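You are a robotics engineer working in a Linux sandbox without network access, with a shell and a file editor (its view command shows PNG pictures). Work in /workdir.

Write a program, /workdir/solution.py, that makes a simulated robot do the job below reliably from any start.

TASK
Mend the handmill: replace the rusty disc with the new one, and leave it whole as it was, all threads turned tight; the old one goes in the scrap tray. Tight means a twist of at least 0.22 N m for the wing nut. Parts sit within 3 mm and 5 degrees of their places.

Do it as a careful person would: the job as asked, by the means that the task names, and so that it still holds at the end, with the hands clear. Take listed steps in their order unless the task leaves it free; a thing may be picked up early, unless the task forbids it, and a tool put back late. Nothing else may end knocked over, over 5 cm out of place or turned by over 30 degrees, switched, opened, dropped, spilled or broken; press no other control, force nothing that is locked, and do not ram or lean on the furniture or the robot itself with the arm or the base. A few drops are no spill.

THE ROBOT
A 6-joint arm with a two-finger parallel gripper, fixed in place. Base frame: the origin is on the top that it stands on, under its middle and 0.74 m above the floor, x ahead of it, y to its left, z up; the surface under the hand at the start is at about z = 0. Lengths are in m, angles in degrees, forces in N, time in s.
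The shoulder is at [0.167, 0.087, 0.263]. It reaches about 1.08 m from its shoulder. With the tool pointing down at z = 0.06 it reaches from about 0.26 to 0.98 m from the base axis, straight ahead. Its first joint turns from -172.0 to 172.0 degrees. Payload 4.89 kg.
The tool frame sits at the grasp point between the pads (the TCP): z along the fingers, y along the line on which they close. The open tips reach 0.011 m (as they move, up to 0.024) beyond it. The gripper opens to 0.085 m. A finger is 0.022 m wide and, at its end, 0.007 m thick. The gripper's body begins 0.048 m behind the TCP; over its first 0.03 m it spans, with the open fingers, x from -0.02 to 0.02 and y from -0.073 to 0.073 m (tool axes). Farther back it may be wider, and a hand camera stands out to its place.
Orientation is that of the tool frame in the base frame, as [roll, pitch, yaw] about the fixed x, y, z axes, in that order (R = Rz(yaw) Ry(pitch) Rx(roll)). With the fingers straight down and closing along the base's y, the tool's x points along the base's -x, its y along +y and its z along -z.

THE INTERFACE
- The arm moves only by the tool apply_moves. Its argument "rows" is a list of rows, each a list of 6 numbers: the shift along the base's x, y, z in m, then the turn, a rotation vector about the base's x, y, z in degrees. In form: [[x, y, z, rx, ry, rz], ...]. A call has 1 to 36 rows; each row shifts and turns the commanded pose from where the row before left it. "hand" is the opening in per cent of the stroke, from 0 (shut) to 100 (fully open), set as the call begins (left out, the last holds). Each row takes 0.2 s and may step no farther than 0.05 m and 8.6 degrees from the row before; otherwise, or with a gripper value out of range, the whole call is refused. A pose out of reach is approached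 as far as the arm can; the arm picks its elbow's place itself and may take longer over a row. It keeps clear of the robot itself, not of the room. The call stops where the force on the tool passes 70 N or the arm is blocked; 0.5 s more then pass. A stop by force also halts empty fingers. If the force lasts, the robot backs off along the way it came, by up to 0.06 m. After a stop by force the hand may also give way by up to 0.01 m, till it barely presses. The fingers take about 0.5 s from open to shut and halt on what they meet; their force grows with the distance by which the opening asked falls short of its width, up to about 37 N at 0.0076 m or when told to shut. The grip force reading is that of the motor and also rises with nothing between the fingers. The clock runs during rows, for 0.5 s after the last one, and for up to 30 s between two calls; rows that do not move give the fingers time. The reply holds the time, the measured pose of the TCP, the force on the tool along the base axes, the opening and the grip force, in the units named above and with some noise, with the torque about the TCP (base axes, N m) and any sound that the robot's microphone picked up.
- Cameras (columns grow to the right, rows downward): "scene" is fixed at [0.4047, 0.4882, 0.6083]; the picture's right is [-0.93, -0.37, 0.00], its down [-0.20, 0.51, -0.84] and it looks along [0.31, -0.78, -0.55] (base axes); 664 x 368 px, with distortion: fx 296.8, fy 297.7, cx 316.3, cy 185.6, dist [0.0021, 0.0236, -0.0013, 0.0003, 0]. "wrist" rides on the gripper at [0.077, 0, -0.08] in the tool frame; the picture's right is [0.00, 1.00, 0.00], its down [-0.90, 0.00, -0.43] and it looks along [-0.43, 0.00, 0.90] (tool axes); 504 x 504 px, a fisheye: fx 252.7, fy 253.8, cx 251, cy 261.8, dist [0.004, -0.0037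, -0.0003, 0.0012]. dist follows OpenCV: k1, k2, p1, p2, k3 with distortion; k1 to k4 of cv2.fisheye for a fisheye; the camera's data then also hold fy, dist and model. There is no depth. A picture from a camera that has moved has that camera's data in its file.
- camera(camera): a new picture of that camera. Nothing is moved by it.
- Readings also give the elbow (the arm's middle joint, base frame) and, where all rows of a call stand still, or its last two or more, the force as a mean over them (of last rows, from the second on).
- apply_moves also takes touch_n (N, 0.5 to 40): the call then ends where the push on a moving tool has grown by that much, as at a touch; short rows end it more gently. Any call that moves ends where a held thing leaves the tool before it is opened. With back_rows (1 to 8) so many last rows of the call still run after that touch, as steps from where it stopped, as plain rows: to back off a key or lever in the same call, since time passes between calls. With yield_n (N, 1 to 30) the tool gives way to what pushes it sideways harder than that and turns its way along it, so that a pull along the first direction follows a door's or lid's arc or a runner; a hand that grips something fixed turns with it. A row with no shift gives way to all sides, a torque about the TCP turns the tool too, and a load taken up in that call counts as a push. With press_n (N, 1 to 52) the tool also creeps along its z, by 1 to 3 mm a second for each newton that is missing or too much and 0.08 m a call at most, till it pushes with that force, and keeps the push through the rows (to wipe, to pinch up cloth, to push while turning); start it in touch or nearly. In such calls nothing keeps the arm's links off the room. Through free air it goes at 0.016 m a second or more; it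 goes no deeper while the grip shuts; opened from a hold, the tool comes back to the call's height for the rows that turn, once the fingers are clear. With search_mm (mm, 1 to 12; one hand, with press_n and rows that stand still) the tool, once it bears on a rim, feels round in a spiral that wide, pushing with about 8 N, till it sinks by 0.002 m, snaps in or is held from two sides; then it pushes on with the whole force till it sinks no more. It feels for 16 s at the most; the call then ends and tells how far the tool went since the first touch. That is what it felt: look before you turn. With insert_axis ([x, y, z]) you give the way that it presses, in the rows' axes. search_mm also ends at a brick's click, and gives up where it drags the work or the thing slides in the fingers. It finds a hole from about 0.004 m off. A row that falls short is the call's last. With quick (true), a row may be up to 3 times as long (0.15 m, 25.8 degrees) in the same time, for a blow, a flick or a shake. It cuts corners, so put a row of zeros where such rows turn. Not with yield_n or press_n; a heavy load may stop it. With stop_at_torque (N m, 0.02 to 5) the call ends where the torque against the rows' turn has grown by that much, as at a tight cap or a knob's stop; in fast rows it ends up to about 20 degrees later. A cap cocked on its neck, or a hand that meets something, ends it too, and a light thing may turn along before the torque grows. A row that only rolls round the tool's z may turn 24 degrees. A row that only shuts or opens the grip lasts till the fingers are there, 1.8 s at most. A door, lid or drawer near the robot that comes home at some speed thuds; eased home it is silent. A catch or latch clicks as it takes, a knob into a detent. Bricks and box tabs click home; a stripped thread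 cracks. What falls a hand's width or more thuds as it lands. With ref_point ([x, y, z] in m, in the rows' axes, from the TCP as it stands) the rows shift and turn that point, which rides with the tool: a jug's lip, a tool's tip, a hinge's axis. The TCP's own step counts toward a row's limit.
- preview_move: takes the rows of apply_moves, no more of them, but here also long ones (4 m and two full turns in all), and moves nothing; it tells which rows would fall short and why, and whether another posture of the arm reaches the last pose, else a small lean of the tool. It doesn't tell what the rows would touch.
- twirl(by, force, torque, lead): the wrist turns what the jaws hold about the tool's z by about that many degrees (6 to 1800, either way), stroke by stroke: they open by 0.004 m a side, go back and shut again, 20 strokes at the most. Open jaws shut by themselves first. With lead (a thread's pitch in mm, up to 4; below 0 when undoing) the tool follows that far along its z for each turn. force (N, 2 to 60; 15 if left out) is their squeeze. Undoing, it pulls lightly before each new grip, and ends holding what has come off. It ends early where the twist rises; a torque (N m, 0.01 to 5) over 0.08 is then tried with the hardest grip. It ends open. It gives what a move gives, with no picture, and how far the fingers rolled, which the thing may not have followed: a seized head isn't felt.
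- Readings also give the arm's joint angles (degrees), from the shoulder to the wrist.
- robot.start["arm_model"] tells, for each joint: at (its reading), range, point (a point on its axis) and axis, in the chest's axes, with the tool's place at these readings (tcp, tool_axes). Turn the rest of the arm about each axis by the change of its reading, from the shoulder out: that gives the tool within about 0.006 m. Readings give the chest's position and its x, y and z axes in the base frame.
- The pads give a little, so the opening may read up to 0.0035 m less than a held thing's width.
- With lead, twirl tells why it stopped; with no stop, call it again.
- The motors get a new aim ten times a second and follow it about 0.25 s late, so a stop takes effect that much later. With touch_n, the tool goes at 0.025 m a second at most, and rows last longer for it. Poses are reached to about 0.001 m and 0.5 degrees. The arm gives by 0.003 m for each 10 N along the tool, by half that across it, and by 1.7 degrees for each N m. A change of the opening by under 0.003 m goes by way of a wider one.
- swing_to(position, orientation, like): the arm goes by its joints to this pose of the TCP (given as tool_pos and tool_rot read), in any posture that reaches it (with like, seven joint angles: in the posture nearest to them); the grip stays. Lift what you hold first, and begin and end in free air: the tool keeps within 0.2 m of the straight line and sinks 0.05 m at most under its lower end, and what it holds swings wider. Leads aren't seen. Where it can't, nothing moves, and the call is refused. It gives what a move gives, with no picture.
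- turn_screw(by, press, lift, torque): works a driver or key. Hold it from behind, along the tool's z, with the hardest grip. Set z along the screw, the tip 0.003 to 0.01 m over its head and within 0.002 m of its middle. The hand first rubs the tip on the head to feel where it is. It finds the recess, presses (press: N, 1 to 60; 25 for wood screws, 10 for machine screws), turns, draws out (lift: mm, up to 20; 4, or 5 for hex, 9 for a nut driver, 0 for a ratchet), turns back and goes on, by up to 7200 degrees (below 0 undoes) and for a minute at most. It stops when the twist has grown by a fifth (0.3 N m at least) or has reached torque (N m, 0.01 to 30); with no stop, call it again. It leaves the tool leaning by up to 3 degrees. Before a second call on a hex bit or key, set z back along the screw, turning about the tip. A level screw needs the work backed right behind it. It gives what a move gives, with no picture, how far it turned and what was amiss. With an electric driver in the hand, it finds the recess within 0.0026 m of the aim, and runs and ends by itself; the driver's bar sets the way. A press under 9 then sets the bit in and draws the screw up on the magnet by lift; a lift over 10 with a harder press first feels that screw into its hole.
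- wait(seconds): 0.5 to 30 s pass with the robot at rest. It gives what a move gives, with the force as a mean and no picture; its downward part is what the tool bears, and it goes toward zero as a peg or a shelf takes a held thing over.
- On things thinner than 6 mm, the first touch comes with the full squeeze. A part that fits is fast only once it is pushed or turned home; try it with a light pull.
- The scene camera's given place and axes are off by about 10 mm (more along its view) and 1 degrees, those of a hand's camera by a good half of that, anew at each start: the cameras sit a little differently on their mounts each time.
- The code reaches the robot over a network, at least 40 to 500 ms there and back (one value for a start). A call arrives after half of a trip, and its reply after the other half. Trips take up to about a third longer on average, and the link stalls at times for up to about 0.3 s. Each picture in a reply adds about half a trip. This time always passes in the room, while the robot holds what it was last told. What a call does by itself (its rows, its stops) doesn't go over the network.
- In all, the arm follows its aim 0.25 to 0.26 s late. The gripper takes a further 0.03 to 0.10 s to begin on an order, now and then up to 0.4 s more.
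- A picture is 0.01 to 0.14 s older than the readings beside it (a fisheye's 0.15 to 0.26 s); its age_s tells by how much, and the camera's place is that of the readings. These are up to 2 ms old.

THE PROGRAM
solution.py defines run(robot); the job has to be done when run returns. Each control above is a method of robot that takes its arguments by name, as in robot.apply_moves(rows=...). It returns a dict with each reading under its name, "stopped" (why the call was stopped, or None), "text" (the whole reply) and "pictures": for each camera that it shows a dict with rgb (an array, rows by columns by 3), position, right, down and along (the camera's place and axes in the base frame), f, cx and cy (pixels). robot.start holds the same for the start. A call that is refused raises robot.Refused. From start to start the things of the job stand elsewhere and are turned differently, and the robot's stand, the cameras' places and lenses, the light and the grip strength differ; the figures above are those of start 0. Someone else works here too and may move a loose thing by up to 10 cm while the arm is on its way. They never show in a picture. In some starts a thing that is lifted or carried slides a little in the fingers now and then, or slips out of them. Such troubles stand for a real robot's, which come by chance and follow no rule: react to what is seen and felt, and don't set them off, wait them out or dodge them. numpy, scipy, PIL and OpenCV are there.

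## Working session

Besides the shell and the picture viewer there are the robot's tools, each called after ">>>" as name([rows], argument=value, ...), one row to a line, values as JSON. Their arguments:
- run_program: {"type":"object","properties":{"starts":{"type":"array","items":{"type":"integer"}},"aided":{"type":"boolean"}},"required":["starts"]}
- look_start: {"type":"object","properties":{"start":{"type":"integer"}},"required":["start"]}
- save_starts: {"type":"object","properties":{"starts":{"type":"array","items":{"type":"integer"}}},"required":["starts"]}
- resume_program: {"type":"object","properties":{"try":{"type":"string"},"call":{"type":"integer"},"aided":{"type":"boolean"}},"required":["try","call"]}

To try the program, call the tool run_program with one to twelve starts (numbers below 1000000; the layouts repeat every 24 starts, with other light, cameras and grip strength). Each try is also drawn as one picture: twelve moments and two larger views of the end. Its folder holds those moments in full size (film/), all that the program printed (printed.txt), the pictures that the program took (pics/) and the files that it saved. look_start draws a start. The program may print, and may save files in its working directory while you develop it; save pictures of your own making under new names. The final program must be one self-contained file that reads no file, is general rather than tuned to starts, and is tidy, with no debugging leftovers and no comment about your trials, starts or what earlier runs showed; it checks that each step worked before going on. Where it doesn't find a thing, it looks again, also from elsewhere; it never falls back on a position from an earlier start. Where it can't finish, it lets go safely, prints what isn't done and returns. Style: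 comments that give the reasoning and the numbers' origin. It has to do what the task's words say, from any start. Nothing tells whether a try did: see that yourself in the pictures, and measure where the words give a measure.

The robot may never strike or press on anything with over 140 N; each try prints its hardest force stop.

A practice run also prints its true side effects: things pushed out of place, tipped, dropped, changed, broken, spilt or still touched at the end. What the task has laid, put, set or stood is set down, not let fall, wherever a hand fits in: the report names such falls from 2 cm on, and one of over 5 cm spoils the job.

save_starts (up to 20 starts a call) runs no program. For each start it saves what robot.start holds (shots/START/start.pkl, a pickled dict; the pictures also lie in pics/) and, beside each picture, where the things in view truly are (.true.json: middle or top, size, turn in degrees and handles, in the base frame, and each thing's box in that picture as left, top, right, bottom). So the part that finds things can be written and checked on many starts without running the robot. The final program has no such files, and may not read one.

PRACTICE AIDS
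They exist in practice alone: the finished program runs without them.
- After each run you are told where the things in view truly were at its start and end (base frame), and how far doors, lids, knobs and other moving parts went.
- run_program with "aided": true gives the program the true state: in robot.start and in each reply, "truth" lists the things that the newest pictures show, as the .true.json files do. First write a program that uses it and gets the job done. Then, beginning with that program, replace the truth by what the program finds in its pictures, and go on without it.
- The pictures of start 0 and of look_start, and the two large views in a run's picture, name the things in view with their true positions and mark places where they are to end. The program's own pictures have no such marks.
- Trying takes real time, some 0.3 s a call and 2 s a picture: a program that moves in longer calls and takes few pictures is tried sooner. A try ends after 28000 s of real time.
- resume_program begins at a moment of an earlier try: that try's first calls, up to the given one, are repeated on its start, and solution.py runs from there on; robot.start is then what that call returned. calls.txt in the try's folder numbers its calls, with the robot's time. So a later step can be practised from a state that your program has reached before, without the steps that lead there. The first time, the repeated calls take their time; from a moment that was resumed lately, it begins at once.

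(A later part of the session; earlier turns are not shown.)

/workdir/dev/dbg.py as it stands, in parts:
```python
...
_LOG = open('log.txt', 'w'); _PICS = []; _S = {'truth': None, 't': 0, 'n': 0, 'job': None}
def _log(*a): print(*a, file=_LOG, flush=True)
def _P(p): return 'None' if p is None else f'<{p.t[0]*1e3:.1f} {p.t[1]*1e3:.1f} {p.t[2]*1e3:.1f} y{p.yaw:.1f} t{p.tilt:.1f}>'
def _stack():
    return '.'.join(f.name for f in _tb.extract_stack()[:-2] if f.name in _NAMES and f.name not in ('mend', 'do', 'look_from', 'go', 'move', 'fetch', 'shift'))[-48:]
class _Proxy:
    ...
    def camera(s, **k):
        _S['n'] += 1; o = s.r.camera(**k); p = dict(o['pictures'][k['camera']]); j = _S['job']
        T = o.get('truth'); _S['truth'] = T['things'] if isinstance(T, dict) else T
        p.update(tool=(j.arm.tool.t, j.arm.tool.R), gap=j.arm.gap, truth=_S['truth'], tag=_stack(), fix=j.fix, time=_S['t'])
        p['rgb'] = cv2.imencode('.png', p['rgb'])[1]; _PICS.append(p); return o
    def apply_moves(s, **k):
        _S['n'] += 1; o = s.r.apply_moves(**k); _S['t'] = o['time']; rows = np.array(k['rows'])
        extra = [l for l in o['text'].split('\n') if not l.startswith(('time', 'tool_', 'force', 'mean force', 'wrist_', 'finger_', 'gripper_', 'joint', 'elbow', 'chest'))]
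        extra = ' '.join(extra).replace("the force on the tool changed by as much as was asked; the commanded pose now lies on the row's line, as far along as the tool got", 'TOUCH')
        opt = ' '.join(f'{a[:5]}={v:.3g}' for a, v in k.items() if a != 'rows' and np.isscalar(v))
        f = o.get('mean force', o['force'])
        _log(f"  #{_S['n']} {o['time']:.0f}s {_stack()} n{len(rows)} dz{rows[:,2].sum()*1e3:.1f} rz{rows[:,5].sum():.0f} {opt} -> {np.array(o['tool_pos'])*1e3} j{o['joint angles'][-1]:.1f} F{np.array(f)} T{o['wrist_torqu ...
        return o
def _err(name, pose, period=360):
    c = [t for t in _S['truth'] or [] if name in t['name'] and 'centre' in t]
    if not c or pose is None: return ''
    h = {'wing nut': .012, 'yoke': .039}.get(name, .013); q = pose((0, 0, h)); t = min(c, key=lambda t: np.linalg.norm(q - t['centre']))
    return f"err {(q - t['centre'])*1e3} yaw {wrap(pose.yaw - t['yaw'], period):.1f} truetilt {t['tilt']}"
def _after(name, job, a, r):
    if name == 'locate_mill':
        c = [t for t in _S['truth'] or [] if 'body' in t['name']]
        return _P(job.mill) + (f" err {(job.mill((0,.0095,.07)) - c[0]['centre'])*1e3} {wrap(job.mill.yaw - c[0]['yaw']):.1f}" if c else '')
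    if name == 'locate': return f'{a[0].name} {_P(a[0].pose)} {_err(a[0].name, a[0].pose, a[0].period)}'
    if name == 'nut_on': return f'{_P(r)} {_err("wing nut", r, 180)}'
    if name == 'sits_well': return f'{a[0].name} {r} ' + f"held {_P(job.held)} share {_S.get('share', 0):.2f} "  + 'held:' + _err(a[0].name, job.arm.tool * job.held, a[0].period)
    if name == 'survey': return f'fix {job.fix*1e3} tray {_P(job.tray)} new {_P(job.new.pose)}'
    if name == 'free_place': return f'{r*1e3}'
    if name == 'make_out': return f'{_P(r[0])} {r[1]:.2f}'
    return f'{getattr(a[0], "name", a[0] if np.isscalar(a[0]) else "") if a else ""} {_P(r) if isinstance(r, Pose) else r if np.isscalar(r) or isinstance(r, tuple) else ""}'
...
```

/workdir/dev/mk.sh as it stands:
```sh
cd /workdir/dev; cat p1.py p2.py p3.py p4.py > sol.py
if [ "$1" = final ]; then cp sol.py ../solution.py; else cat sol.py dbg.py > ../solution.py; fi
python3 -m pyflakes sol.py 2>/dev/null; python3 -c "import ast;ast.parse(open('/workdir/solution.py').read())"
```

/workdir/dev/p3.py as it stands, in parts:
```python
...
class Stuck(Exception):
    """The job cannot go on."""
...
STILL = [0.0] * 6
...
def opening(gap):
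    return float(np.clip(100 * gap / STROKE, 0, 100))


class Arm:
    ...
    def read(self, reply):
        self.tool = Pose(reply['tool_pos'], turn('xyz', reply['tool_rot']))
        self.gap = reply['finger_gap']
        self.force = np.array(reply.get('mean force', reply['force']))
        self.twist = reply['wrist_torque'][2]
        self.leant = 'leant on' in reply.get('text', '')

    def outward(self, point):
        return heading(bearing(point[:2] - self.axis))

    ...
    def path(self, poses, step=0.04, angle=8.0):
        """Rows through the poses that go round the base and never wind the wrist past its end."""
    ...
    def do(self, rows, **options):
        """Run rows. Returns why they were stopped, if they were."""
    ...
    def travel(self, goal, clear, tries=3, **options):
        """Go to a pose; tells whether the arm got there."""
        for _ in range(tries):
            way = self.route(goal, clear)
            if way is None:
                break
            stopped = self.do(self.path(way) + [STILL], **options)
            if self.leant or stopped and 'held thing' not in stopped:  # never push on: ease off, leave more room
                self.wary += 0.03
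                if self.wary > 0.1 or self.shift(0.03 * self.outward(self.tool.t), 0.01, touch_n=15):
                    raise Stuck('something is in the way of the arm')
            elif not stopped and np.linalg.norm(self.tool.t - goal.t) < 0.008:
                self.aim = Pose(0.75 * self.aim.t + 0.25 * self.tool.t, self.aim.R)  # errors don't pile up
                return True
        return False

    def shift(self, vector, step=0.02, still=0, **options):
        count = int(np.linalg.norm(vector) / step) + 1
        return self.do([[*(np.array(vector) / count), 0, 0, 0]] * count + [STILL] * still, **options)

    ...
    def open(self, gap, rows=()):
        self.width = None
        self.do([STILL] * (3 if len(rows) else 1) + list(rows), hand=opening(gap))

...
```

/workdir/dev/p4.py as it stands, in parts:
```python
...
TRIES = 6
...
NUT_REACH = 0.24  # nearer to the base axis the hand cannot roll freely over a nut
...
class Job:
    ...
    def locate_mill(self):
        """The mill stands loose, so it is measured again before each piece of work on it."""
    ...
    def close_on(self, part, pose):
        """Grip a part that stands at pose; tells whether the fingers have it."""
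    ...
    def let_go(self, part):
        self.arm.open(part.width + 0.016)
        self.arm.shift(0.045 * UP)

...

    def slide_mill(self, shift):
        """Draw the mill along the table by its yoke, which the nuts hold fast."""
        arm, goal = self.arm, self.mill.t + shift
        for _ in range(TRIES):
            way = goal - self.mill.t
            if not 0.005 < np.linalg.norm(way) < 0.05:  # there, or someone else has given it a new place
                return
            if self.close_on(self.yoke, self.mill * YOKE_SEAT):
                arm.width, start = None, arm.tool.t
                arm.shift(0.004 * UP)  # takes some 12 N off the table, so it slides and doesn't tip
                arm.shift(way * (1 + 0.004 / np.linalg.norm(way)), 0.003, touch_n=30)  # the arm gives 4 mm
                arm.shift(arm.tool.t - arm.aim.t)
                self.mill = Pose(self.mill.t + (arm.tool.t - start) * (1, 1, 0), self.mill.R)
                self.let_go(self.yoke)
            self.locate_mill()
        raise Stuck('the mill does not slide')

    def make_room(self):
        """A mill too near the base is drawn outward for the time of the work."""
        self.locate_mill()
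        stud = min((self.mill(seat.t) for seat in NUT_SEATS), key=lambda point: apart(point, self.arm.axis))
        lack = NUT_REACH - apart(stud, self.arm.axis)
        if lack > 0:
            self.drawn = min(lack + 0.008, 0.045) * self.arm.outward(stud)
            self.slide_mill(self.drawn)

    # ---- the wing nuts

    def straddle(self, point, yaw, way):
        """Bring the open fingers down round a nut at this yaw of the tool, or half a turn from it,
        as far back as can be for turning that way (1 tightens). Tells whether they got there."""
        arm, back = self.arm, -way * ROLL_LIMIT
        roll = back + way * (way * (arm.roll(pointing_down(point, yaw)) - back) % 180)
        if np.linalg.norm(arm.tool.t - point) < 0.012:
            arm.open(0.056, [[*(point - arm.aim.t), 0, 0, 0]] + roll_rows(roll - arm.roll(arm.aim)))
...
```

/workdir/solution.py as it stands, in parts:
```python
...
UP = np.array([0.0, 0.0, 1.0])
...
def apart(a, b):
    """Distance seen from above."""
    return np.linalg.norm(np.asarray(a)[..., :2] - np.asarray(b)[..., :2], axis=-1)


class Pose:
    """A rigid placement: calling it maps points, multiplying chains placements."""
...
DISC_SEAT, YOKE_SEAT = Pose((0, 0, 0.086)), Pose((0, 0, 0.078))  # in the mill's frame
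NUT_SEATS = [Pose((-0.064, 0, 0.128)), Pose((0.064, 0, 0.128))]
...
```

```bash
cd /workdir; python3 - <<'E'
s=open('dev/p3.py').read()
s=s.replace("stopped = self.do(self.path(way) + [STILL], **options)","""step = 0.025 if self.width else 0.04  # what slips out of a slow hand is apt to land upright
            stopped = self.do(self.path(way, step) + [STILL], **options)""")
open('dev/p3.py','w').write(s)
s=open('dev/p4.py').read()
a=s.index('    def slide_mill('); b=s.index('    # ---- the wing nuts')
s=s[:a]+'''    def slide_mill(self, shift):
        """Draw the mill along the table by its yoke, which the nuts hold fast; returns how far it went."""
        arm, start = self.arm, self.mill.t
        for _ in range(TRIES):
            way = start + shift - self.mill.t
            if np.linalg.norm(way) < 0.0025:
                return self.mill.t - start
            if np.linalg.norm(way) > 0.05:  # someone else has given it a new place
                return np.zeros(3)
            if self.close_on(self.yoke, self.mill * YOKE_SEAT):
                arm.width, grasp = None, arm.tool.t
                arm.shift(0.004 * UP)  # takes some 12 N off the table, so it slides and doesn't tip
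                arm.shift(way * (1 + 0.002 / np.linalg.norm(way)), 0.003, touch_n=30)  # the arm gives 2 mm
                arm.shift(arm.tool.t - arm.aim.t)
                self.mill = Pose(self.mill.t + (arm.tool.t - grasp) * (1, 1, 0), self.mill.R)
                self.let_go(self.yoke)
            self.locate_mill()
        raise Stuck('the mill does not slide')

    def make_room(self):
        """A mill too near the base is drawn outward for the time of the work."""
        self.locate_mill()
        stud = min((self.mill(seat.t) for seat in NUT_SEATS), key=lambda point: apart(point, self.arm.axis))
        lack = NUT_REACH - apart(stud, self.arm.axis)
        if lack > 0:
            self.drawn = self.slide_mill(min(lack + 0.006, 0.045) * self.arm.outward(stud))

'''+s[b:]
open('dev/p4.py','w').write(s)
s=open('dev/dbg.py').read()
s=s.replace("""    def apply_moves(s, **k):
        _S['n'] += 1;""","""    def apply_moves(s, **k):
        j = _S['job']; st = _stack()
        if _DROP and j and j.arm.width and 'hand' not in k and (st.endswith(('travel', 'take')) or st.endswith('unscrew') and j.in_work.seat is None) \\
                and _S.setdefault('rng', np.random.default_rng(int(abs(s.start['tool_pos'][0]) * 1e4) + _SEED)).random() < _DROP.get(j.in_work.name, 0) and _S.get('drops', 0) < _MAXDROP:
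            _S['drops'] = _S.get('drops', 0) + 1
            n = int(_S['rng'].integers(1, len(k['rows']) + 1)); w = j.arm.width
            s.moves(**{**k, 'rows': k['rows'][:n]})
            if _TILT:
                a = _S['rng'].normal(size=2); a *= _S['rng'].uniform(0, _TILT) / np.linalg.norm(a) / 4
                s.moves(rows=[[0, 0, 0, *a, 0]] * 4)
            s.moves(rows=[STILL] * 2, hand=opening(w + 0.012))
            o = s.moves(rows=[STILL] * 4, hand=opening(w - 0.012))
            if _TILT: o = s.moves(rows=[[0, 0, 0, *-a, 0]] * 4)
            _log(f"DROPPED {j.in_work.name} in {st} row {n}/{len(k['rows'])} at {np.array(o['tool_pos']) * 1e3}")
            o = dict(o); o['stopped'] = 'the held thing left the tool'; return o
        return s.moves(**k)
    def moves(s, **k):
        _S['n'] += 1;""")
s=s.replace("def _log(*a)","_DROP = {}; _SEED = 0; _MAXDROP = 4; _TILT = 0\ndef _log(*a)",1)
s=s.replace("""def _after(name, job, a, r):
""","""def _after(name, job, a, r):
    if name == 'lose':
        o = job.robot.r.camera(camera='scene'); _S['n'] += 1; T = o.get('truth') or []
        return a[0].name + ' ' + str([(t['centre'], t['yaw'], t['tilt']) for t in (T['things'] if isinstance(T, dict) else T) if a[0].name in t['name'] and 'centre' in t])
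""")
open('dev/dbg.py','w').write(s)
E
sh dev/mk.sh; sed -i "s/^_DROP = {}; _SEED = 0; _MAXDROP = 4; _TILT = 0/_DROP = {'wing nut':0.22,'yoke':0.25,'rusty disc':0.2,'new disc':0.3}; _SEED = 0; _MAXDROP = 5; _TILT = 0/" solution.py; grep -n "^_DROP" solution.py
```

```text
1249:_DROP = {'wing nut':0.22,'yoke':0.25,'rusty disc':0.2,'new disc':0.3}; _SEED = 0; _MAXDROP = 5; _TILT = 0
```

>>> run_program(starts=[120,121,122,123,125,128,130,131,134,135,138,141], aided=true)

```text
start 120: the program ran to its end; ended at 511 s after 391 calls; force stops 1, the hardest at 91 N; side effects: none; picture: runs/025_start120/film.png
truly, at the start (base frame, m): handmill body middle [0.326, -0.073, 0.07], turned -172.0 degrees; new disc middle [0.732, 0.078, 0.023], turned 100.0 degrees; mill yoke middle [0.325, -0.064, 0.117], turned -172.0 degrees; wing nut middle [0.388, -0.054, 0.14], turned -172.0 degrees; wing nut middle [0.261, -0.073, 0.14], turned -172.0 degrees; rusty disc middle [0.325, -0.064, 0.099], turned -172.0 degrees; scrap tray top [0.109, -0.283, 0.004], turned -164.0 degrees; mill leaflet middle [0.314, -0.506, 0.133], turned -136.0 degrees
truly, at the end (base frame, m): handmill body middle [0.354, -0.081, 0.07], turned -175.0 degrees; new disc middle [0.354, -0.074, 0.112], turned 51.0 degrees; mill yoke middle [0.384, 0.224, 0.039], turned -120.0 degrees; wing nut middle [0.579, 0.026, 0.022], turned -119.0 degrees; wing nut middle [0.594, 0.143, 0.022], turned -100.0 degrees; rusty disc middle [0.139, -0.289, 0.017], turned 146.0 degrees; scrap tray top [0.109, -0.283, 0.004], turned -164.0 degrees; mill leaflet middle [0.31, -0.489, 0.133], turned -146.0 degrees
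Stopped, as something is in the way of the arm. Not done: fit the new disc, put the yoke back, screw a wing nut tight, screw a wing nut tight, leave the mill whole in its place.
t 511.4 calls 391

start 121: the program ran to its end; ended at 698 s after 438 calls; force stops 1, the hardest at 78 N; side effects: none; picture: runs/025_start121/film.png
truly, at the start (base frame, m): handmill body middle [0.446, -0.07, 0.07], turned -76.0 degrees; new disc middle [0.297, 0.171, 0.023], turned 9.0 degrees; mill yoke middle [0.436, -0.072, 0.117], turned -76.0 degrees; wing nut middle [0.421, -0.01, 0.14], turned -76.0 degrees; wing nut middle [0.451, -0.134, 0.14], turned -76.0 degrees; rusty disc middle [0.436, -0.072, 0.099], turned -76.0 degrees; scrap tray top [0.624, -0.293, 0.004], turned -63.0 degrees; scrap tray middle [0.624, -0.293, 0.014], turned -63.0 degrees; mill leaflet middle [0.794, -0.006, 0.133], turned -45.0 degrees
truly, at the end (base frame, m): handmill body middle [0.446, -0.069, 0.07], turned -77.0 degrees; new disc middle [0.436, -0.072, 0.099], turned -77.0 degrees; mill yoke middle [0.435, -0.072, 0.117], turned -77.0 degrees; wing nut middle [0.48, 0.171, 0.012], turned 83.0 degrees; rusty disc middle [0.624, -0.292, 0.017], turned -60.0 degrees; scrap tray top [0.624, -0.293, 0.004], turned -63.0 degrees; mill leaflet middle [0.836, 0.017, 0.133], turned -45.0 degrees
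Stopped, as something is in the way of the arm. Not done: screw a wing nut tight, screw a wing nut tight, leave the mill whole in its place.
t 697.5 calls 438

start 122: the program ran to its end; ended at 933 s after 499 calls; force stops 0; side effects: none; picture: runs/025_start122/film.png
truly, at the start (base frame, m): handmill body middle [0.164, 0.495, 0.07], turned 45.0 degrees; new disc middle [0.041, 0.358, 0.013], turned 9.0 degrees; mill yoke middle [0.171, 0.488, 0.117], turned 45.0 degrees; wing nut middle [0.126, 0.443, 0.14], turned 45.0 degrees; wing nut middle [0.217, 0.533, 0.14], turned 45.0 degrees; rusty disc middle [0.171, 0.488, 0.099], turned 45.0 degrees; scrap tray top [0.333, 0.689, 0.004], turned 18.0 degrees
truly, at the end (base frame, m): handmill body middle [0.164, 0.495, 0.07], turned 45.0 degrees; new disc middle [0.171, 0.488, 0.099], turned 45.0 degrees; mill yoke middle [0.172, 0.488, 0.117], turned 45.0 degrees; wing nut middle [0.125, 0.442, 0.14], turned 104.0 degrees; wing nut middle [0.216, 0.532, 0.14], turned -79.0 degrees; rusty disc middle [0.333, 0.687, 0.017], turned 56.0 degrees; scrap tray top [0.333, 0.689, 0.004], turned 18.0 degrees; scrap tray middle [0.333, 0.689, 0.014], turned 18.0 degrees; mill leaflet middle [0.12, 0.926, 0.133], turned 38.0 degrees
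The mill is mended.
t 932.5 calls 499

start 123: the program ran to its end; ended at 443 s after 276 calls; force stops 1, the hardest at 70 N; side effects: none; picture: runs/025_start123/film.png
truly, at the start (base frame, m): handmill body middle [0.275, -0.312, 0.07], turned -92.0 degrees; new disc middle [0.403, -0.05, 0.023], turned -170.0 degrees; mill yoke middle [0.265, -0.312, 0.117], turned -92.0 degrees; wing nut middle [0.268, -0.248, 0.14], turned -92.0 degrees; wing nut middle [0.262, -0.376, 0.14], turned -92.0 degrees; rusty disc middle [0.265, -0.312, 0.099], turned -92.0 degrees; scrap tray top [0.219, -0.594, 0.004], turned -61.0 degrees; mill parts board middle [0.294, -0.02, 0.005], turned -83.0 degrees
truly, at the end (base frame, m): handmill body middle [0.275, -0.312, 0.07], turned -92.0 degrees; new disc middle [0.46, -0.153, 0.021], turned 179.0 degrees; mill yoke middle [0.549, 0.067, 0.039], turned -20.0 degrees; wing nut middle [0.39, -0.524, 0.012], turned 0.0 degrees; wing nut middle [0.512, -0.15, 0.008], turned 52.0 degrees; rusty disc middle [0.22, -0.594, 0.017], turned -90.0 degrees; scrap tray top [0.219, -0.594, 0.004], turned -61.0 degrees; mill leaflet middle [0.568, -0.525, 0.133], turned -94.0 degrees
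Stopped, as something is in the way of the arm. Not done: fit the new disc, put the yoke back, screw a wing nut tight, screw a wing nut tight, leave the mill whole in its place.
t 442.9 calls 276

start 125: the program ran to its end; ended at 574 s after 420 calls; force stops 1, the hardest at 70 N; side effects: none; picture: runs/025_start125/film.png
truly, at the start (base frame, m): handmill body middle [0.342, 0.011, 0.07], turned -165.0 degrees; new disc middle [0.558, 0.185, 0.022], turned -28.0 degrees; mill yoke middle [0.339, 0.02, 0.117], turned -165.0 degrees; wing nut middle [0.401, 0.037, 0.14], turned -165.0 degrees; wing nut middle [0.277, 0.004, 0.14], turned -165.0 degrees; rusty disc middle [0.339, 0.02, 0.099], turned -165.0 degrees; scrap tray top [0.214, -0.245, 0.004], turned -144.0 degrees; mill leaflet middle [0.408, -0.38, 0.133], turned -133.0 degrees
truly, at the end (base frame, m): handmill body middle [0.368, 0.012, 0.07], turned -167.0 degrees; new disc middle [0.367, 0.023, 0.112], turned -33.0 degrees; mill yoke middle [0.322, 0.314, 0.039], turned -119.0 degrees; wing nut middle [0.487, 0.309, 0.022], turned -80.0 degrees; wing nut middle [0.602, 0.324, 0.022], turned -88.0 degrees; rusty disc middle [0.214, -0.246, 0.017], turned 124.0 degrees; scrap tray top [0.214, -0.245, 0.004], turned -144.0 degrees; mill leaflet middle [0.433, -0.38, 0.133], turned -143.0 degrees
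Stopped, as something is in the way of the arm. Not done: fit the new disc, put the yoke back, screw a wing nut tight, screw a wing nut tight, leave the mill whole in its place.
t 574.1 calls 420

start 128: the program ran to its end; ended at 920 s after 593 calls; force stops 0; side effects: none; picture: runs/025_start128/film.png
truly, at the start (base frame, m): handmill body middle [0.359, -0.212, 0.07], turned 142.0 degrees; new disc middle [0.771, -0.344, 0.023], turned -100.0 degrees; mill yoke middle [0.365, -0.204, 0.117], turned 142.0 degrees; wing nut middle [0.415, -0.244, 0.14], turned 142.0 degrees; wing nut middle [0.314, -0.165, 0.14], turned 142.0 degrees; rusty disc middle [0.365, -0.204, 0.099], turned 142.0 degrees; scrap tray top [0.071, -0.278, 0.004], turned -170.0 degrees
truly, at the end (base frame, m): handmill body middle [0.358, -0.212, 0.07], turned 142.0 degrees; new disc middle [0.364, -0.204, 0.099], turned -128.0 degrees; mill yoke middle [0.365, -0.204, 0.117], turned 142.0 degrees; wing nut middle [0.415, -0.243, 0.14], turned 166.0 degrees; wing nut middle [0.314, -0.165, 0.14], turned 162.0 degrees; rusty disc middle [0.101, -0.288, 0.017], turned -124.0 degrees; scrap tray top [0.071, -0.278, 0.004], turned -170.0 degrees; scrap tray middle [0.071, -0.278, 0.014], turned -170.0 degrees; mill leaflet middle [0.059, -0.55, 0.133], turned 174.0 degrees
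The mill is mended.
t 919.8 calls 593

start 130: the program ran to its end; ended at 366 s after 237 calls; force stops 0; side effects: none; picture: runs/025_start130/film.png
truly, at the start (base frame, m): handmill body middle [0.371, -0.293, 0.07], turned -158.0 degrees; new disc middle [0.67, -0.317, 0.023], turned 24.0 degrees; mill yoke middle [0.368, -0.283, 0.117], turned -158.0 degrees; wing nut middle [0.427, -0.26, 0.14], turned -158.0 degrees; wing nut middle [0.308, -0.307, 0.14], turned -158.0 degrees; rusty disc middle [0.368, -0.283, 0.099], turned -158.0 degrees; scrap tray top [0.117, -0.284, 0.004], turned -165.0 degrees; mill leaflet middle [0.089, -0.579, 0.133], turned 180.0 degrees; scrap tray middle [0.117, -0.284, 0.014], turned -165.0 degrees
truly, at the end (base frame, m): handmill body middle [0.371, -0.292, 0.07], turned -159.0 degrees; new disc middle [0.67, -0.317, 0.023], turned 24.0 degrees; mill yoke middle [0.367, -0.283, 0.117], turned -159.0 degrees; wing nut middle [0.622, -0.194, 0.022], turned -135.0 degrees; wing nut middle [0.519, -0.306, 0.012], turned 19.0 degrees; rusty disc middle [0.367, -0.283, 0.099], turned -159.0 degrees; scrap tray top [0.117, -0.284, 0.004], turned -165.0 degrees; mill parts board middle [0.727, -0.252, 0.005], turned -155.0 degrees
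Stopped, as the wing nut would not go where it should. Not done: take a wing nut off, take the yoke off, scrap the rusty disc, fit the new disc, put the yoke back, screw a wing nut tight, screw a wing nut tight, leave the mill whole in its place.
t 365.7 calls 237

start 131: the program ran to its end; ended at 886 s after 563 calls; force stops 0; side effects: none; picture: runs/025_start131/film.png
truly, at the start (base frame, m): handmill body middle [0.41, 0.21, 0.07], turned 27.0 degrees; new disc middle [0.072, 0.412, 0.023], turned -52.0 degrees; mill yoke middle [0.414, 0.201, 0.117], turned 27.0 degrees; wing nut middle [0.357, 0.173, 0.14], turned 27.0 degrees; wing nut middle [0.472, 0.23, 0.14], turned 27.0 degrees; rusty disc middle [0.414, 0.201, 0.099], turned 27.0 degrees; scrap tray top [0.674, 0.231, 0.004], turned 17.0 degrees
truly, at the end (base frame, m): handmill body middle [0.41, 0.21, 0.07], turned 26.0 degrees; new disc middle [0.415, 0.201, 0.099], turned -153.0 degrees; mill yoke middle [0.414, 0.202, 0.117], turned 27.0 degrees; wing nut middle [0.357, 0.173, 0.14], turned -134.0 degrees; wing nut middle [0.471, 0.23, 0.14], turned -124.0 degrees; rusty disc middle [0.675, 0.232, 0.017], turned 0.0 degrees; scrap tray top [0.674, 0.231, 0.004], turned 17.0 degrees; scrap tray middle [0.674, 0.231, 0.014], turned 17.0 degrees; mill leaflet middle [0.709, 0.516, 0.133], turned -10.0 degrees
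The mill is mended.
t 885.9 calls 563

start 134: the program ran to its end; ended at 418 s after 264 calls; force stops 2, the hardest at 72 N; side effects: none; picture: runs/025_start134/film.png
truly, at the start (base frame, m): handmill body middle [0.268, -0.346, 0.07], turned -70.0 degrees; new disc middle [0.427, -0.024, 0.023], turned 69.0 degrees; mill yoke middle [0.258, -0.35, 0.117], turned -70.0 degrees; wing nut middle [0.236, -0.289, 0.14], turned -70.0 degrees; wing nut middle [0.28, -0.41, 0.14], turned -70.0 degrees; rusty disc middle [0.258, -0.35, 0.099], turned -70.0 degrees; scrap tray top [0.212, -0.626, 0.004], turned -73.0 degrees; mill parts board middle [0.402, -0.002, 0.005], turned -98.0 degrees
truly, at the end (base frame, m): handmill body middle [0.266, -0.341, 0.07], turned -70.0 degrees; new disc middle [0.427, -0.024, 0.023], turned 69.0 degrees; mill yoke middle [0.434, 0.226, 0.039], turned 40.0 degrees; wing nut middle [0.4, -0.548, 0.012], turned 1.0 degrees; wing nut middle [0.49, -0.27, 0.012], turned 180.0 degrees; rusty disc middle [0.256, -0.344, 0.099], turned -70.0 degrees; scrap tray top [0.212, -0.626, 0.004], turned -73.0 degrees; mill parts board middle [0.402, -0.002, 0.005], turned -98.0 degrees
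Stopped, as something is in the way of the arm. Not done: take the yoke off, scrap the rusty disc, fit the new disc, put the yoke back, screw a wing nut tight, screw a wing nut tight, leave the mill whole in its place.
t 417.8 calls 264

start 135: the program ran to its end; ended at 574 s after 443 calls; force stops 0; side effects: cm yoke was dropped, not set down; cm disc was dropped, not set down; picture: runs/025_start135/film.png
truly, at the start (base frame, m): handmill body middle [0.349, -0.082, 0.07], turned -135.0 degrees; new disc middle [0.566, -0.002, 0.013], turned 45.0 degrees; mill yoke middle [0.342, -0.075, 0.117], turned -135.0 degrees; wing nut middle [0.387, -0.03, 0.14], turned -135.0 degrees; wing nut middle [0.297, -0.121, 0.14], turned -135.0 degrees; rusty disc middle [0.342, -0.075, 0.099], turned -135.0 degrees; scrap tray top [0.21, -0.269, 0.004], turned -155.0 degrees; mill leaflet middle [0.442, -0.358, 0.133], turned -132.0 degrees
truly, at the end (base frame, m): handmill body middle [0.347, -0.082, 0.07], turned -135.0 degrees; new disc middle [0.341, -0.074, 0.099], turned 46.0 degrees; mill yoke middle [0.463, -0.063, 0.033], turned -135.0 degrees; wing nut middle [0.615, 0.161, 0.022], turned -99.0 degrees; wing nut middle [0.474, 0.131, 0.012], turned 62.0 degrees; rusty disc middle [0.211, -0.269, 0.017], turned 180.0 degrees; scrap tray top [0.21, -0.269, 0.004], turned -155.0 degrees; mill leaflet middle [0.442, -0.358, 0.133], turned -132.0 degrees
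Stopped, as the yoke cannot be found. Not done: put the yoke back, screw a wing nut tight, screw a wing nut tight, leave the mill whole in its place.
t 573.7 calls 443

start 138: the program ran to its end; ended at 536 s after 423 calls; force stops 0; side effects: none; picture: runs/025_start138/film.png
truly, at the start (base frame, m): handmill body middle [0.425, -0.317, 0.07], turned 180.0 degrees; new disc middle [0.669, -0.339, 0.023], turned 36.0 degrees; mill yoke middle [0.425, -0.307, 0.117], turned 180.0 degrees; wing nut middle [0.489, -0.307, 0.14], turned 180.0 degrees; wing nut middle [0.361, -0.307, 0.14], turned 180.0 degrees; rusty disc middle [0.425, -0.307, 0.099], turned 180.0 degrees; scrap tray top [0.147, -0.286, 0.004], turned -145.0 degrees; scrap tray middle [0.147, -0.286, 0.014], turned -145.0 degrees
truly, at the end (base frame, m): handmill body middle [0.425, -0.317, 0.07], turned 179.0 degrees; new disc middle [0.426, -0.307, 0.099], turned -2.0 degrees; mill yoke middle [0.459, -0.013, 0.039], turned -140.0 degrees; wing nut middle [0.674, -0.204, 0.022], turned -140.0 degrees; wing nut middle [0.52, -0.533, 0.012], turned 179.0 degrees; rusty disc middle [0.148, -0.288, 0.017], turned 90.0 degrees; scrap tray top [0.147, -0.286, 0.004], turned -145.0 degrees; mill leaflet middle [0.046, -0.57, 0.133], turned 171.0 degrees
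Stopped, as the new disc cannot be found. Not done: fit the new disc, put the yoke back, screw a wing nut tight, screw a wing nut tight, leave the mill whole in its place.
t 536.2 calls 423

start 141: the program ran to its end; ended at 987 s after 588 calls; force stops 0; side effects: none; picture: runs/025_start141/film.png
truly, at the start (base frame, m): handmill body middle [0.478, -0.142, 0.07], turned -80.0 degrees; new disc middle [0.437, 0.183, 0.023], turned 99.0 degrees; mill yoke middle [0.468, -0.144, 0.117], turned -80.0 degrees; wing nut middle [0.457, -0.081, 0.14], turned -80.0 degrees; wing nut middle [0.479, -0.207, 0.14], turned -80.0 degrees; rusty disc middle [0.468, -0.144, 0.099], turned -80.0 degrees; scrap tray top [0.722, -0.327, 0.004], turned -52.0 degrees
truly, at the end (base frame, m): handmill body middle [0.477, -0.142, 0.07], turned -80.0 degrees; new disc middle [0.467, -0.144, 0.099], turned 11.0 degrees; mill yoke middle [0.468, -0.144, 0.117], turned -80.0 degrees; wing nut middle [0.456, -0.081, 0.14], turned 10.0 degrees; wing nut middle [0.479, -0.207, 0.14], turned 176.0 degrees; rusty disc middle [0.723, -0.326, 0.017], turned -60.0 degrees; scrap tray top [0.722, -0.327, 0.004], turned -52.0 degrees; scrap tray middle [0.722, -0.327, 0.014], turned -52.0 degrees
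The mill is mended.
t 987.0 calls 588
```

```bash
cd /workdir; for s in 120 121 123 125; do echo "=========== $s"; grep -E 'DROPPED|RAISED|False$|lose:|: None|make_out|locate:|force on the tool|leant|blocked|stops so far: [0-9] stopped' runs/025_start$s/log.txt | grep -v -E 'run_down|TOUCH|RAISED Slipped' | cut -c1-250 | sed 's/hardest press.*stopped/stopped/' | tail -32; done
```

```text
=========== 120
400s make_out: <138.8 -287.1 0.9 y0.0 t0.0> 0.95
400s locate: rusty disc <138.8 -287.1 0.9 y0.0 t0.0> err [-0.2  1.9 -3.1] yaw -11.0 truetilt 0
411s make_out: <732.1 78.4 11.2 y10.4 t0.0> 1.00
411s locate: new disc <732.1 78.4 11.2 y10.4 t0.0> err [0.1 0.4 1.2] yaw 0.4 truetilt 0
DROPPED new disc in take row 3/4 at [732.3  77.7  67.2]
421s lose: new disc [([0.731, 0.076, 0.023], 100.0, 0)]
431s make_out: <730.6 76.9 10.9 y10.3 t0.0> 1.00
431s locate: new disc <730.6 76.9 10.9 y10.3 t0.0> err [-0.4  0.9  0.9] yaw 0.3 truetilt 0
439s lose: new disc [([0.733, 0.075, 0.023], 100.0, 0)]
449s make_out: <732.6 76.2 11.1 y10.2 t0.0> 1.00
449s locate: new disc <732.6 76.2 11.1 y10.2 t0.0> err [-0.4  1.2  1.1] yaw 0.2 truetilt 0
DROPPED new disc in fit_part.travel row 31/32 at [353.4 -72.2 155.2]
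467s lose: new disc [([0.354, -0.074, 0.112], 51.0, 8)]
482s make_out: <329.5 -12.9 4.7 y-14.0 t0.0> 0.12
482s make_out: <359.3 -189.9 8.5 y16.0 t11.6> 0.09
482s make_out: <272.3 -64.8 0.5 y12.4 t6.1> 0.18
503s make_out: <414.3 -333.2 5.6 y-19.0 t11.0> 0.19
  #388 507s locate.look_at.travel n4 dz-0.2 rz-0  -> [ 487.2 -348.2  137.2] j-140.7 F[-2.7  1.7  5.8] T[-0.4, -0.2, -0.24] g56.7/1 stops so far: 1, the hardest at 91 N stopped in row 4: the force on the tool passed its limit at 91 N (the readings are
508s locate RAISED Stuck something is in the way of the arm
508s move RAISED Stuck something is in the way of the arm
=========== 121
404s make_out: <624.2 -291.4 3.8 y0.0 t0.0> 0.98
404s locate: rusty disc <624.2 -291.4 3.8 y0.0 t0.0> err [ 0.2  0.6 -0.2] yaw 15.0 truetilt 0
417s make_out: <297.1 172.4 10.5 y9.1 t0.0> 1.00
417s locate: new disc <297.1 172.4 10.5 y9.1 t0.0> err [0.1 1.4 0.5] yaw 0.1 truetilt 0
DROPPED new disc in take row 3/4 at [299.  172.3  67.3]
430s lose: new disc [([0.298, 0.171, 0.023], 9.0, 0)]
444s make_out: <297.7 172.2 10.1 y8.9 t0.0> 1.00
444s locate: new disc <297.7 172.2 10.1 y8.9 t0.0> err [-0.3  1.2  0.1] yaw -0.1 truetilt 0
500s make_out: <511.7 -469.1 -0.4 y80.4 t0.0> 0.84
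500s locate: yoke <511.7 -469.1 -0.4 y80.4 t0.0> err [-0.3  0.9 -0.4] yaw 0.4 truetilt 0
DROPPED yoke in take row 10/10 at [ 509.7 -470.2  156. ]
513s lose: yoke [([0.511, -0.471, 0.039], -100.0, 0)]
528s make_out: <511.4 -469.4 0.1 y80.4 t0.0> 0.83
528s locate: yoke <511.4 -469.4 0.1 y80.4 t0.0> err [0.4 1.6 0.1] yaw 0.4 truetilt 0
DROPPED yoke in take row 1/10 at [ 510.2 -469.2   92. ]
DROPPED yoke in fit_part.travel row 17/30 at [ 514.5 -245.2  249.7]
548s lose: yoke [([0.517, -0.243, 0.039], -90.0, 0)]
566s make_out: <517.3 -242.1 0.7 y89.5 t0.0> 0.77
571s make_out: <517.1 -242.0 -1.0 y89.7 t0.0> 0.85
571s locate: yoke <517.1 -242.0 -1.0 y89.7 t0.0> err [ 0.1  1.  -1. ] yaw -0.3 truetilt 0
612s make_out: <381.4 -309.4 -0.3 y2.2 t0.0> 0.90
612s locate: wing nut <381.4 -309.4 -0.3 y2.2 t0.0> err [-0.6  1.6 -0.3] yaw 0.2 truetilt 0
DROPPED wing nut in screw_on.start_thread.travel row 2/7 at [468.9  -9.5 250.5]
637s lose: wing nut [([0.466, -0.021, 0.032], -72.0, 0), ([0.48, 0.171, 0.012], 83.0, 0)]
660s make_out: <464.3 -20.5 15.3 y107.4 t0.0> 0.50
679s make_out: <465.9 -20.5 19.4 y108.4 t0.0> 0.51
686s make_out: <655.2 4.9 8.3 y134.4 t0.0> 0.21
686s make_out: <747.7 -85.0 5.3 y123.8 t0.0> 0.21
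686s make_out: <610.4 51.1 5.2 y141.8 t0.0> 0.23
  #435 693s locate.look_at.travel n30 dz-63.9 rz189  -> [825.1  98.3 246.5] j-25.8 F[-2.9 -0.7  5.6] T[0.16, 0.16, 0.11] g66.6/1 stops so far: 1, the hardest at 78 N stopped in row 27: the force on the tool passed its limit at 78 N (the readings are 
694s locate RAISED Stuck something is in the way of the arm
694s move RAISED Stuck something is in the way of the arm
=========== 123
370s make_out: <219.4 -594.3 3.8 y0.0 t0.0> 0.96
370s locate: rusty disc <219.4 -594.3 3.8 y0.0 t0.0> err [-0.6 -0.3 -0.2] yaw 0.0 truetilt 0
381s make_out: <402.5 -49.9 8.7 y9.9 t0.0> 1.00
381s locate: new disc <402.5 -49.9 8.7 y9.9 t0.0> err [-0.5  0.1 -1.3] yaw -0.1 truetilt 0
DROPPED new disc in fit_part.travel row 20/28 at [ 302.2 -285.2  249.4]
398s lose: new disc [([0.46, -0.153, 0.021], 179.0, 10)]
408s make_out: <460.3 -151.3 6.9 y-1.2 t10.4> 0.96
412s make_out: <460.6 -151.3 6.5 y-0.8 t9.2> 0.98
416s make_out: <387.0 -319.7 7.1 y-9.8 t0.0> 0.04
416s make_out: <199.7 -313.3 6.7 y-15.5 t0.0> 0.07
  #273 440s locate.look_at.travel n21 dz0.0 rz20  -> [ 616.  -195.2  247.9] j128.1 F[ 0.  -0.8 -0.8] T[0.04, 0.01, 0.01] g50.2/0 stops so far: 1, the hardest at 70 N stopped in row 12: the force on the tool passed its limit at 70 N (the readings are 
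441s locate RAISED Stuck something is in the way of the arm
441s move RAISED Stuck something is in the way of the arm
=========== 125
DROPPED yoke in take row 2/10 at [364.8  21.7 176.6]
DROPPED yoke in park.set_down.travel row 1/30 at [364.4  22.1 200.7]
381s lose: yoke [([0.365, 0.022, 0.117], -168.0, 0)]
384s make_out: <364.3 22.3 79.1 y-168.1 t0.0> 0.55
384s locate: yoke <364.3 22.3 79.1 y-168.1 t0.0> err [-0.7  0.3  1.1] yaw -0.1 truetilt 0
DROPPED rusty disc in scrap.set_down.travel row 11/11 at [ 213.1 -245.7   65.7]
431s lose: rusty disc [([0.213, -0.245, 0.017], 120.0, 0)]
438s make_out: <352.5 34.4 91.0 y0.0 t0.0> -0.00
443s make_out: <213.7 -241.6 5.0 y0.0 t0.0> 0.61
450s make_out: <212.7 -244.6 5.0 y0.0 t0.0> 0.97
450s locate: rusty disc <212.7 -244.6 5.0 y0.0 t0.0> err [-0.3  0.4  1. ] yaw 15.0 truetilt 0
DROPPED rusty disc in scrap.locate_tray.look_at.travel row 3/11 at [ 213.4 -243.6  133.5]
463s lose: rusty disc [([0.213, -0.244, 0.017], 124.0, 0)]
467s make_out: <212.7 -244.6 5.0 y0.0 t0.0> 0.96
467s locate: rusty disc <212.7 -244.6 5.0 y0.0 t0.0> err [-0.3 -0.6  1. ] yaw 11.0 truetilt 0
495s make_out: <213.9 -245.9 3.9 y0.0 t0.0> 0.97
495s locate: rusty disc <213.9 -245.9 3.9 y0.0 t0.0> err [-0.1  0.1 -0.1] yaw 11.0 truetilt 0
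507s make_out: <559.9 186.9 8.4 y17.0 t10.0> 1.00
507s locate: new disc <559.9 186.9 8.4 y17.0 t10.0> err [ 0.7 -0.1 -0.8] yaw 0.0 truetilt 11
DROPPED new disc in fit_part.travel row 25/26 at [369.1  25.3 154.6]
525s lose: new disc [([0.367, 0.023, 0.112], -33.0, 4)]
539s make_out: <341.1 55.0 1.1 y17.7 t0.0> 0.08
543s make_out: <344.1 72.0 3.1 y14.8 t0.0> 0.12
543s make_out: <387.1 -95.3 5.1 y20.7 t0.0> 0.08
543s make_out: <299.1 6.8 2.0 y-0.2 t0.0> 0.09
564s make_out: <584.5 -244.6 2.1 y-13.8 t7.1> 0.13
564s make_out: <589.0 -339.8 9.0 y19.6 t0.0> 0.12
  #417 571s locate.look_at.travel n14 dz-1.5 rz51  -> [ 683.1 -201.6  249. ] j-125.8 F[ 0.3  0.5 -0.7] T[-0.03, -0.04, 0.01] g50.5/0 stops so far: 1, the hardest at 70 N stopped in row 8: the force on the tool passed its limit at 70 N (the readings a
572s locate RAISED Stuck something is in the way of the arm
572s move RAISED Stuck something is in the way of the arm
```

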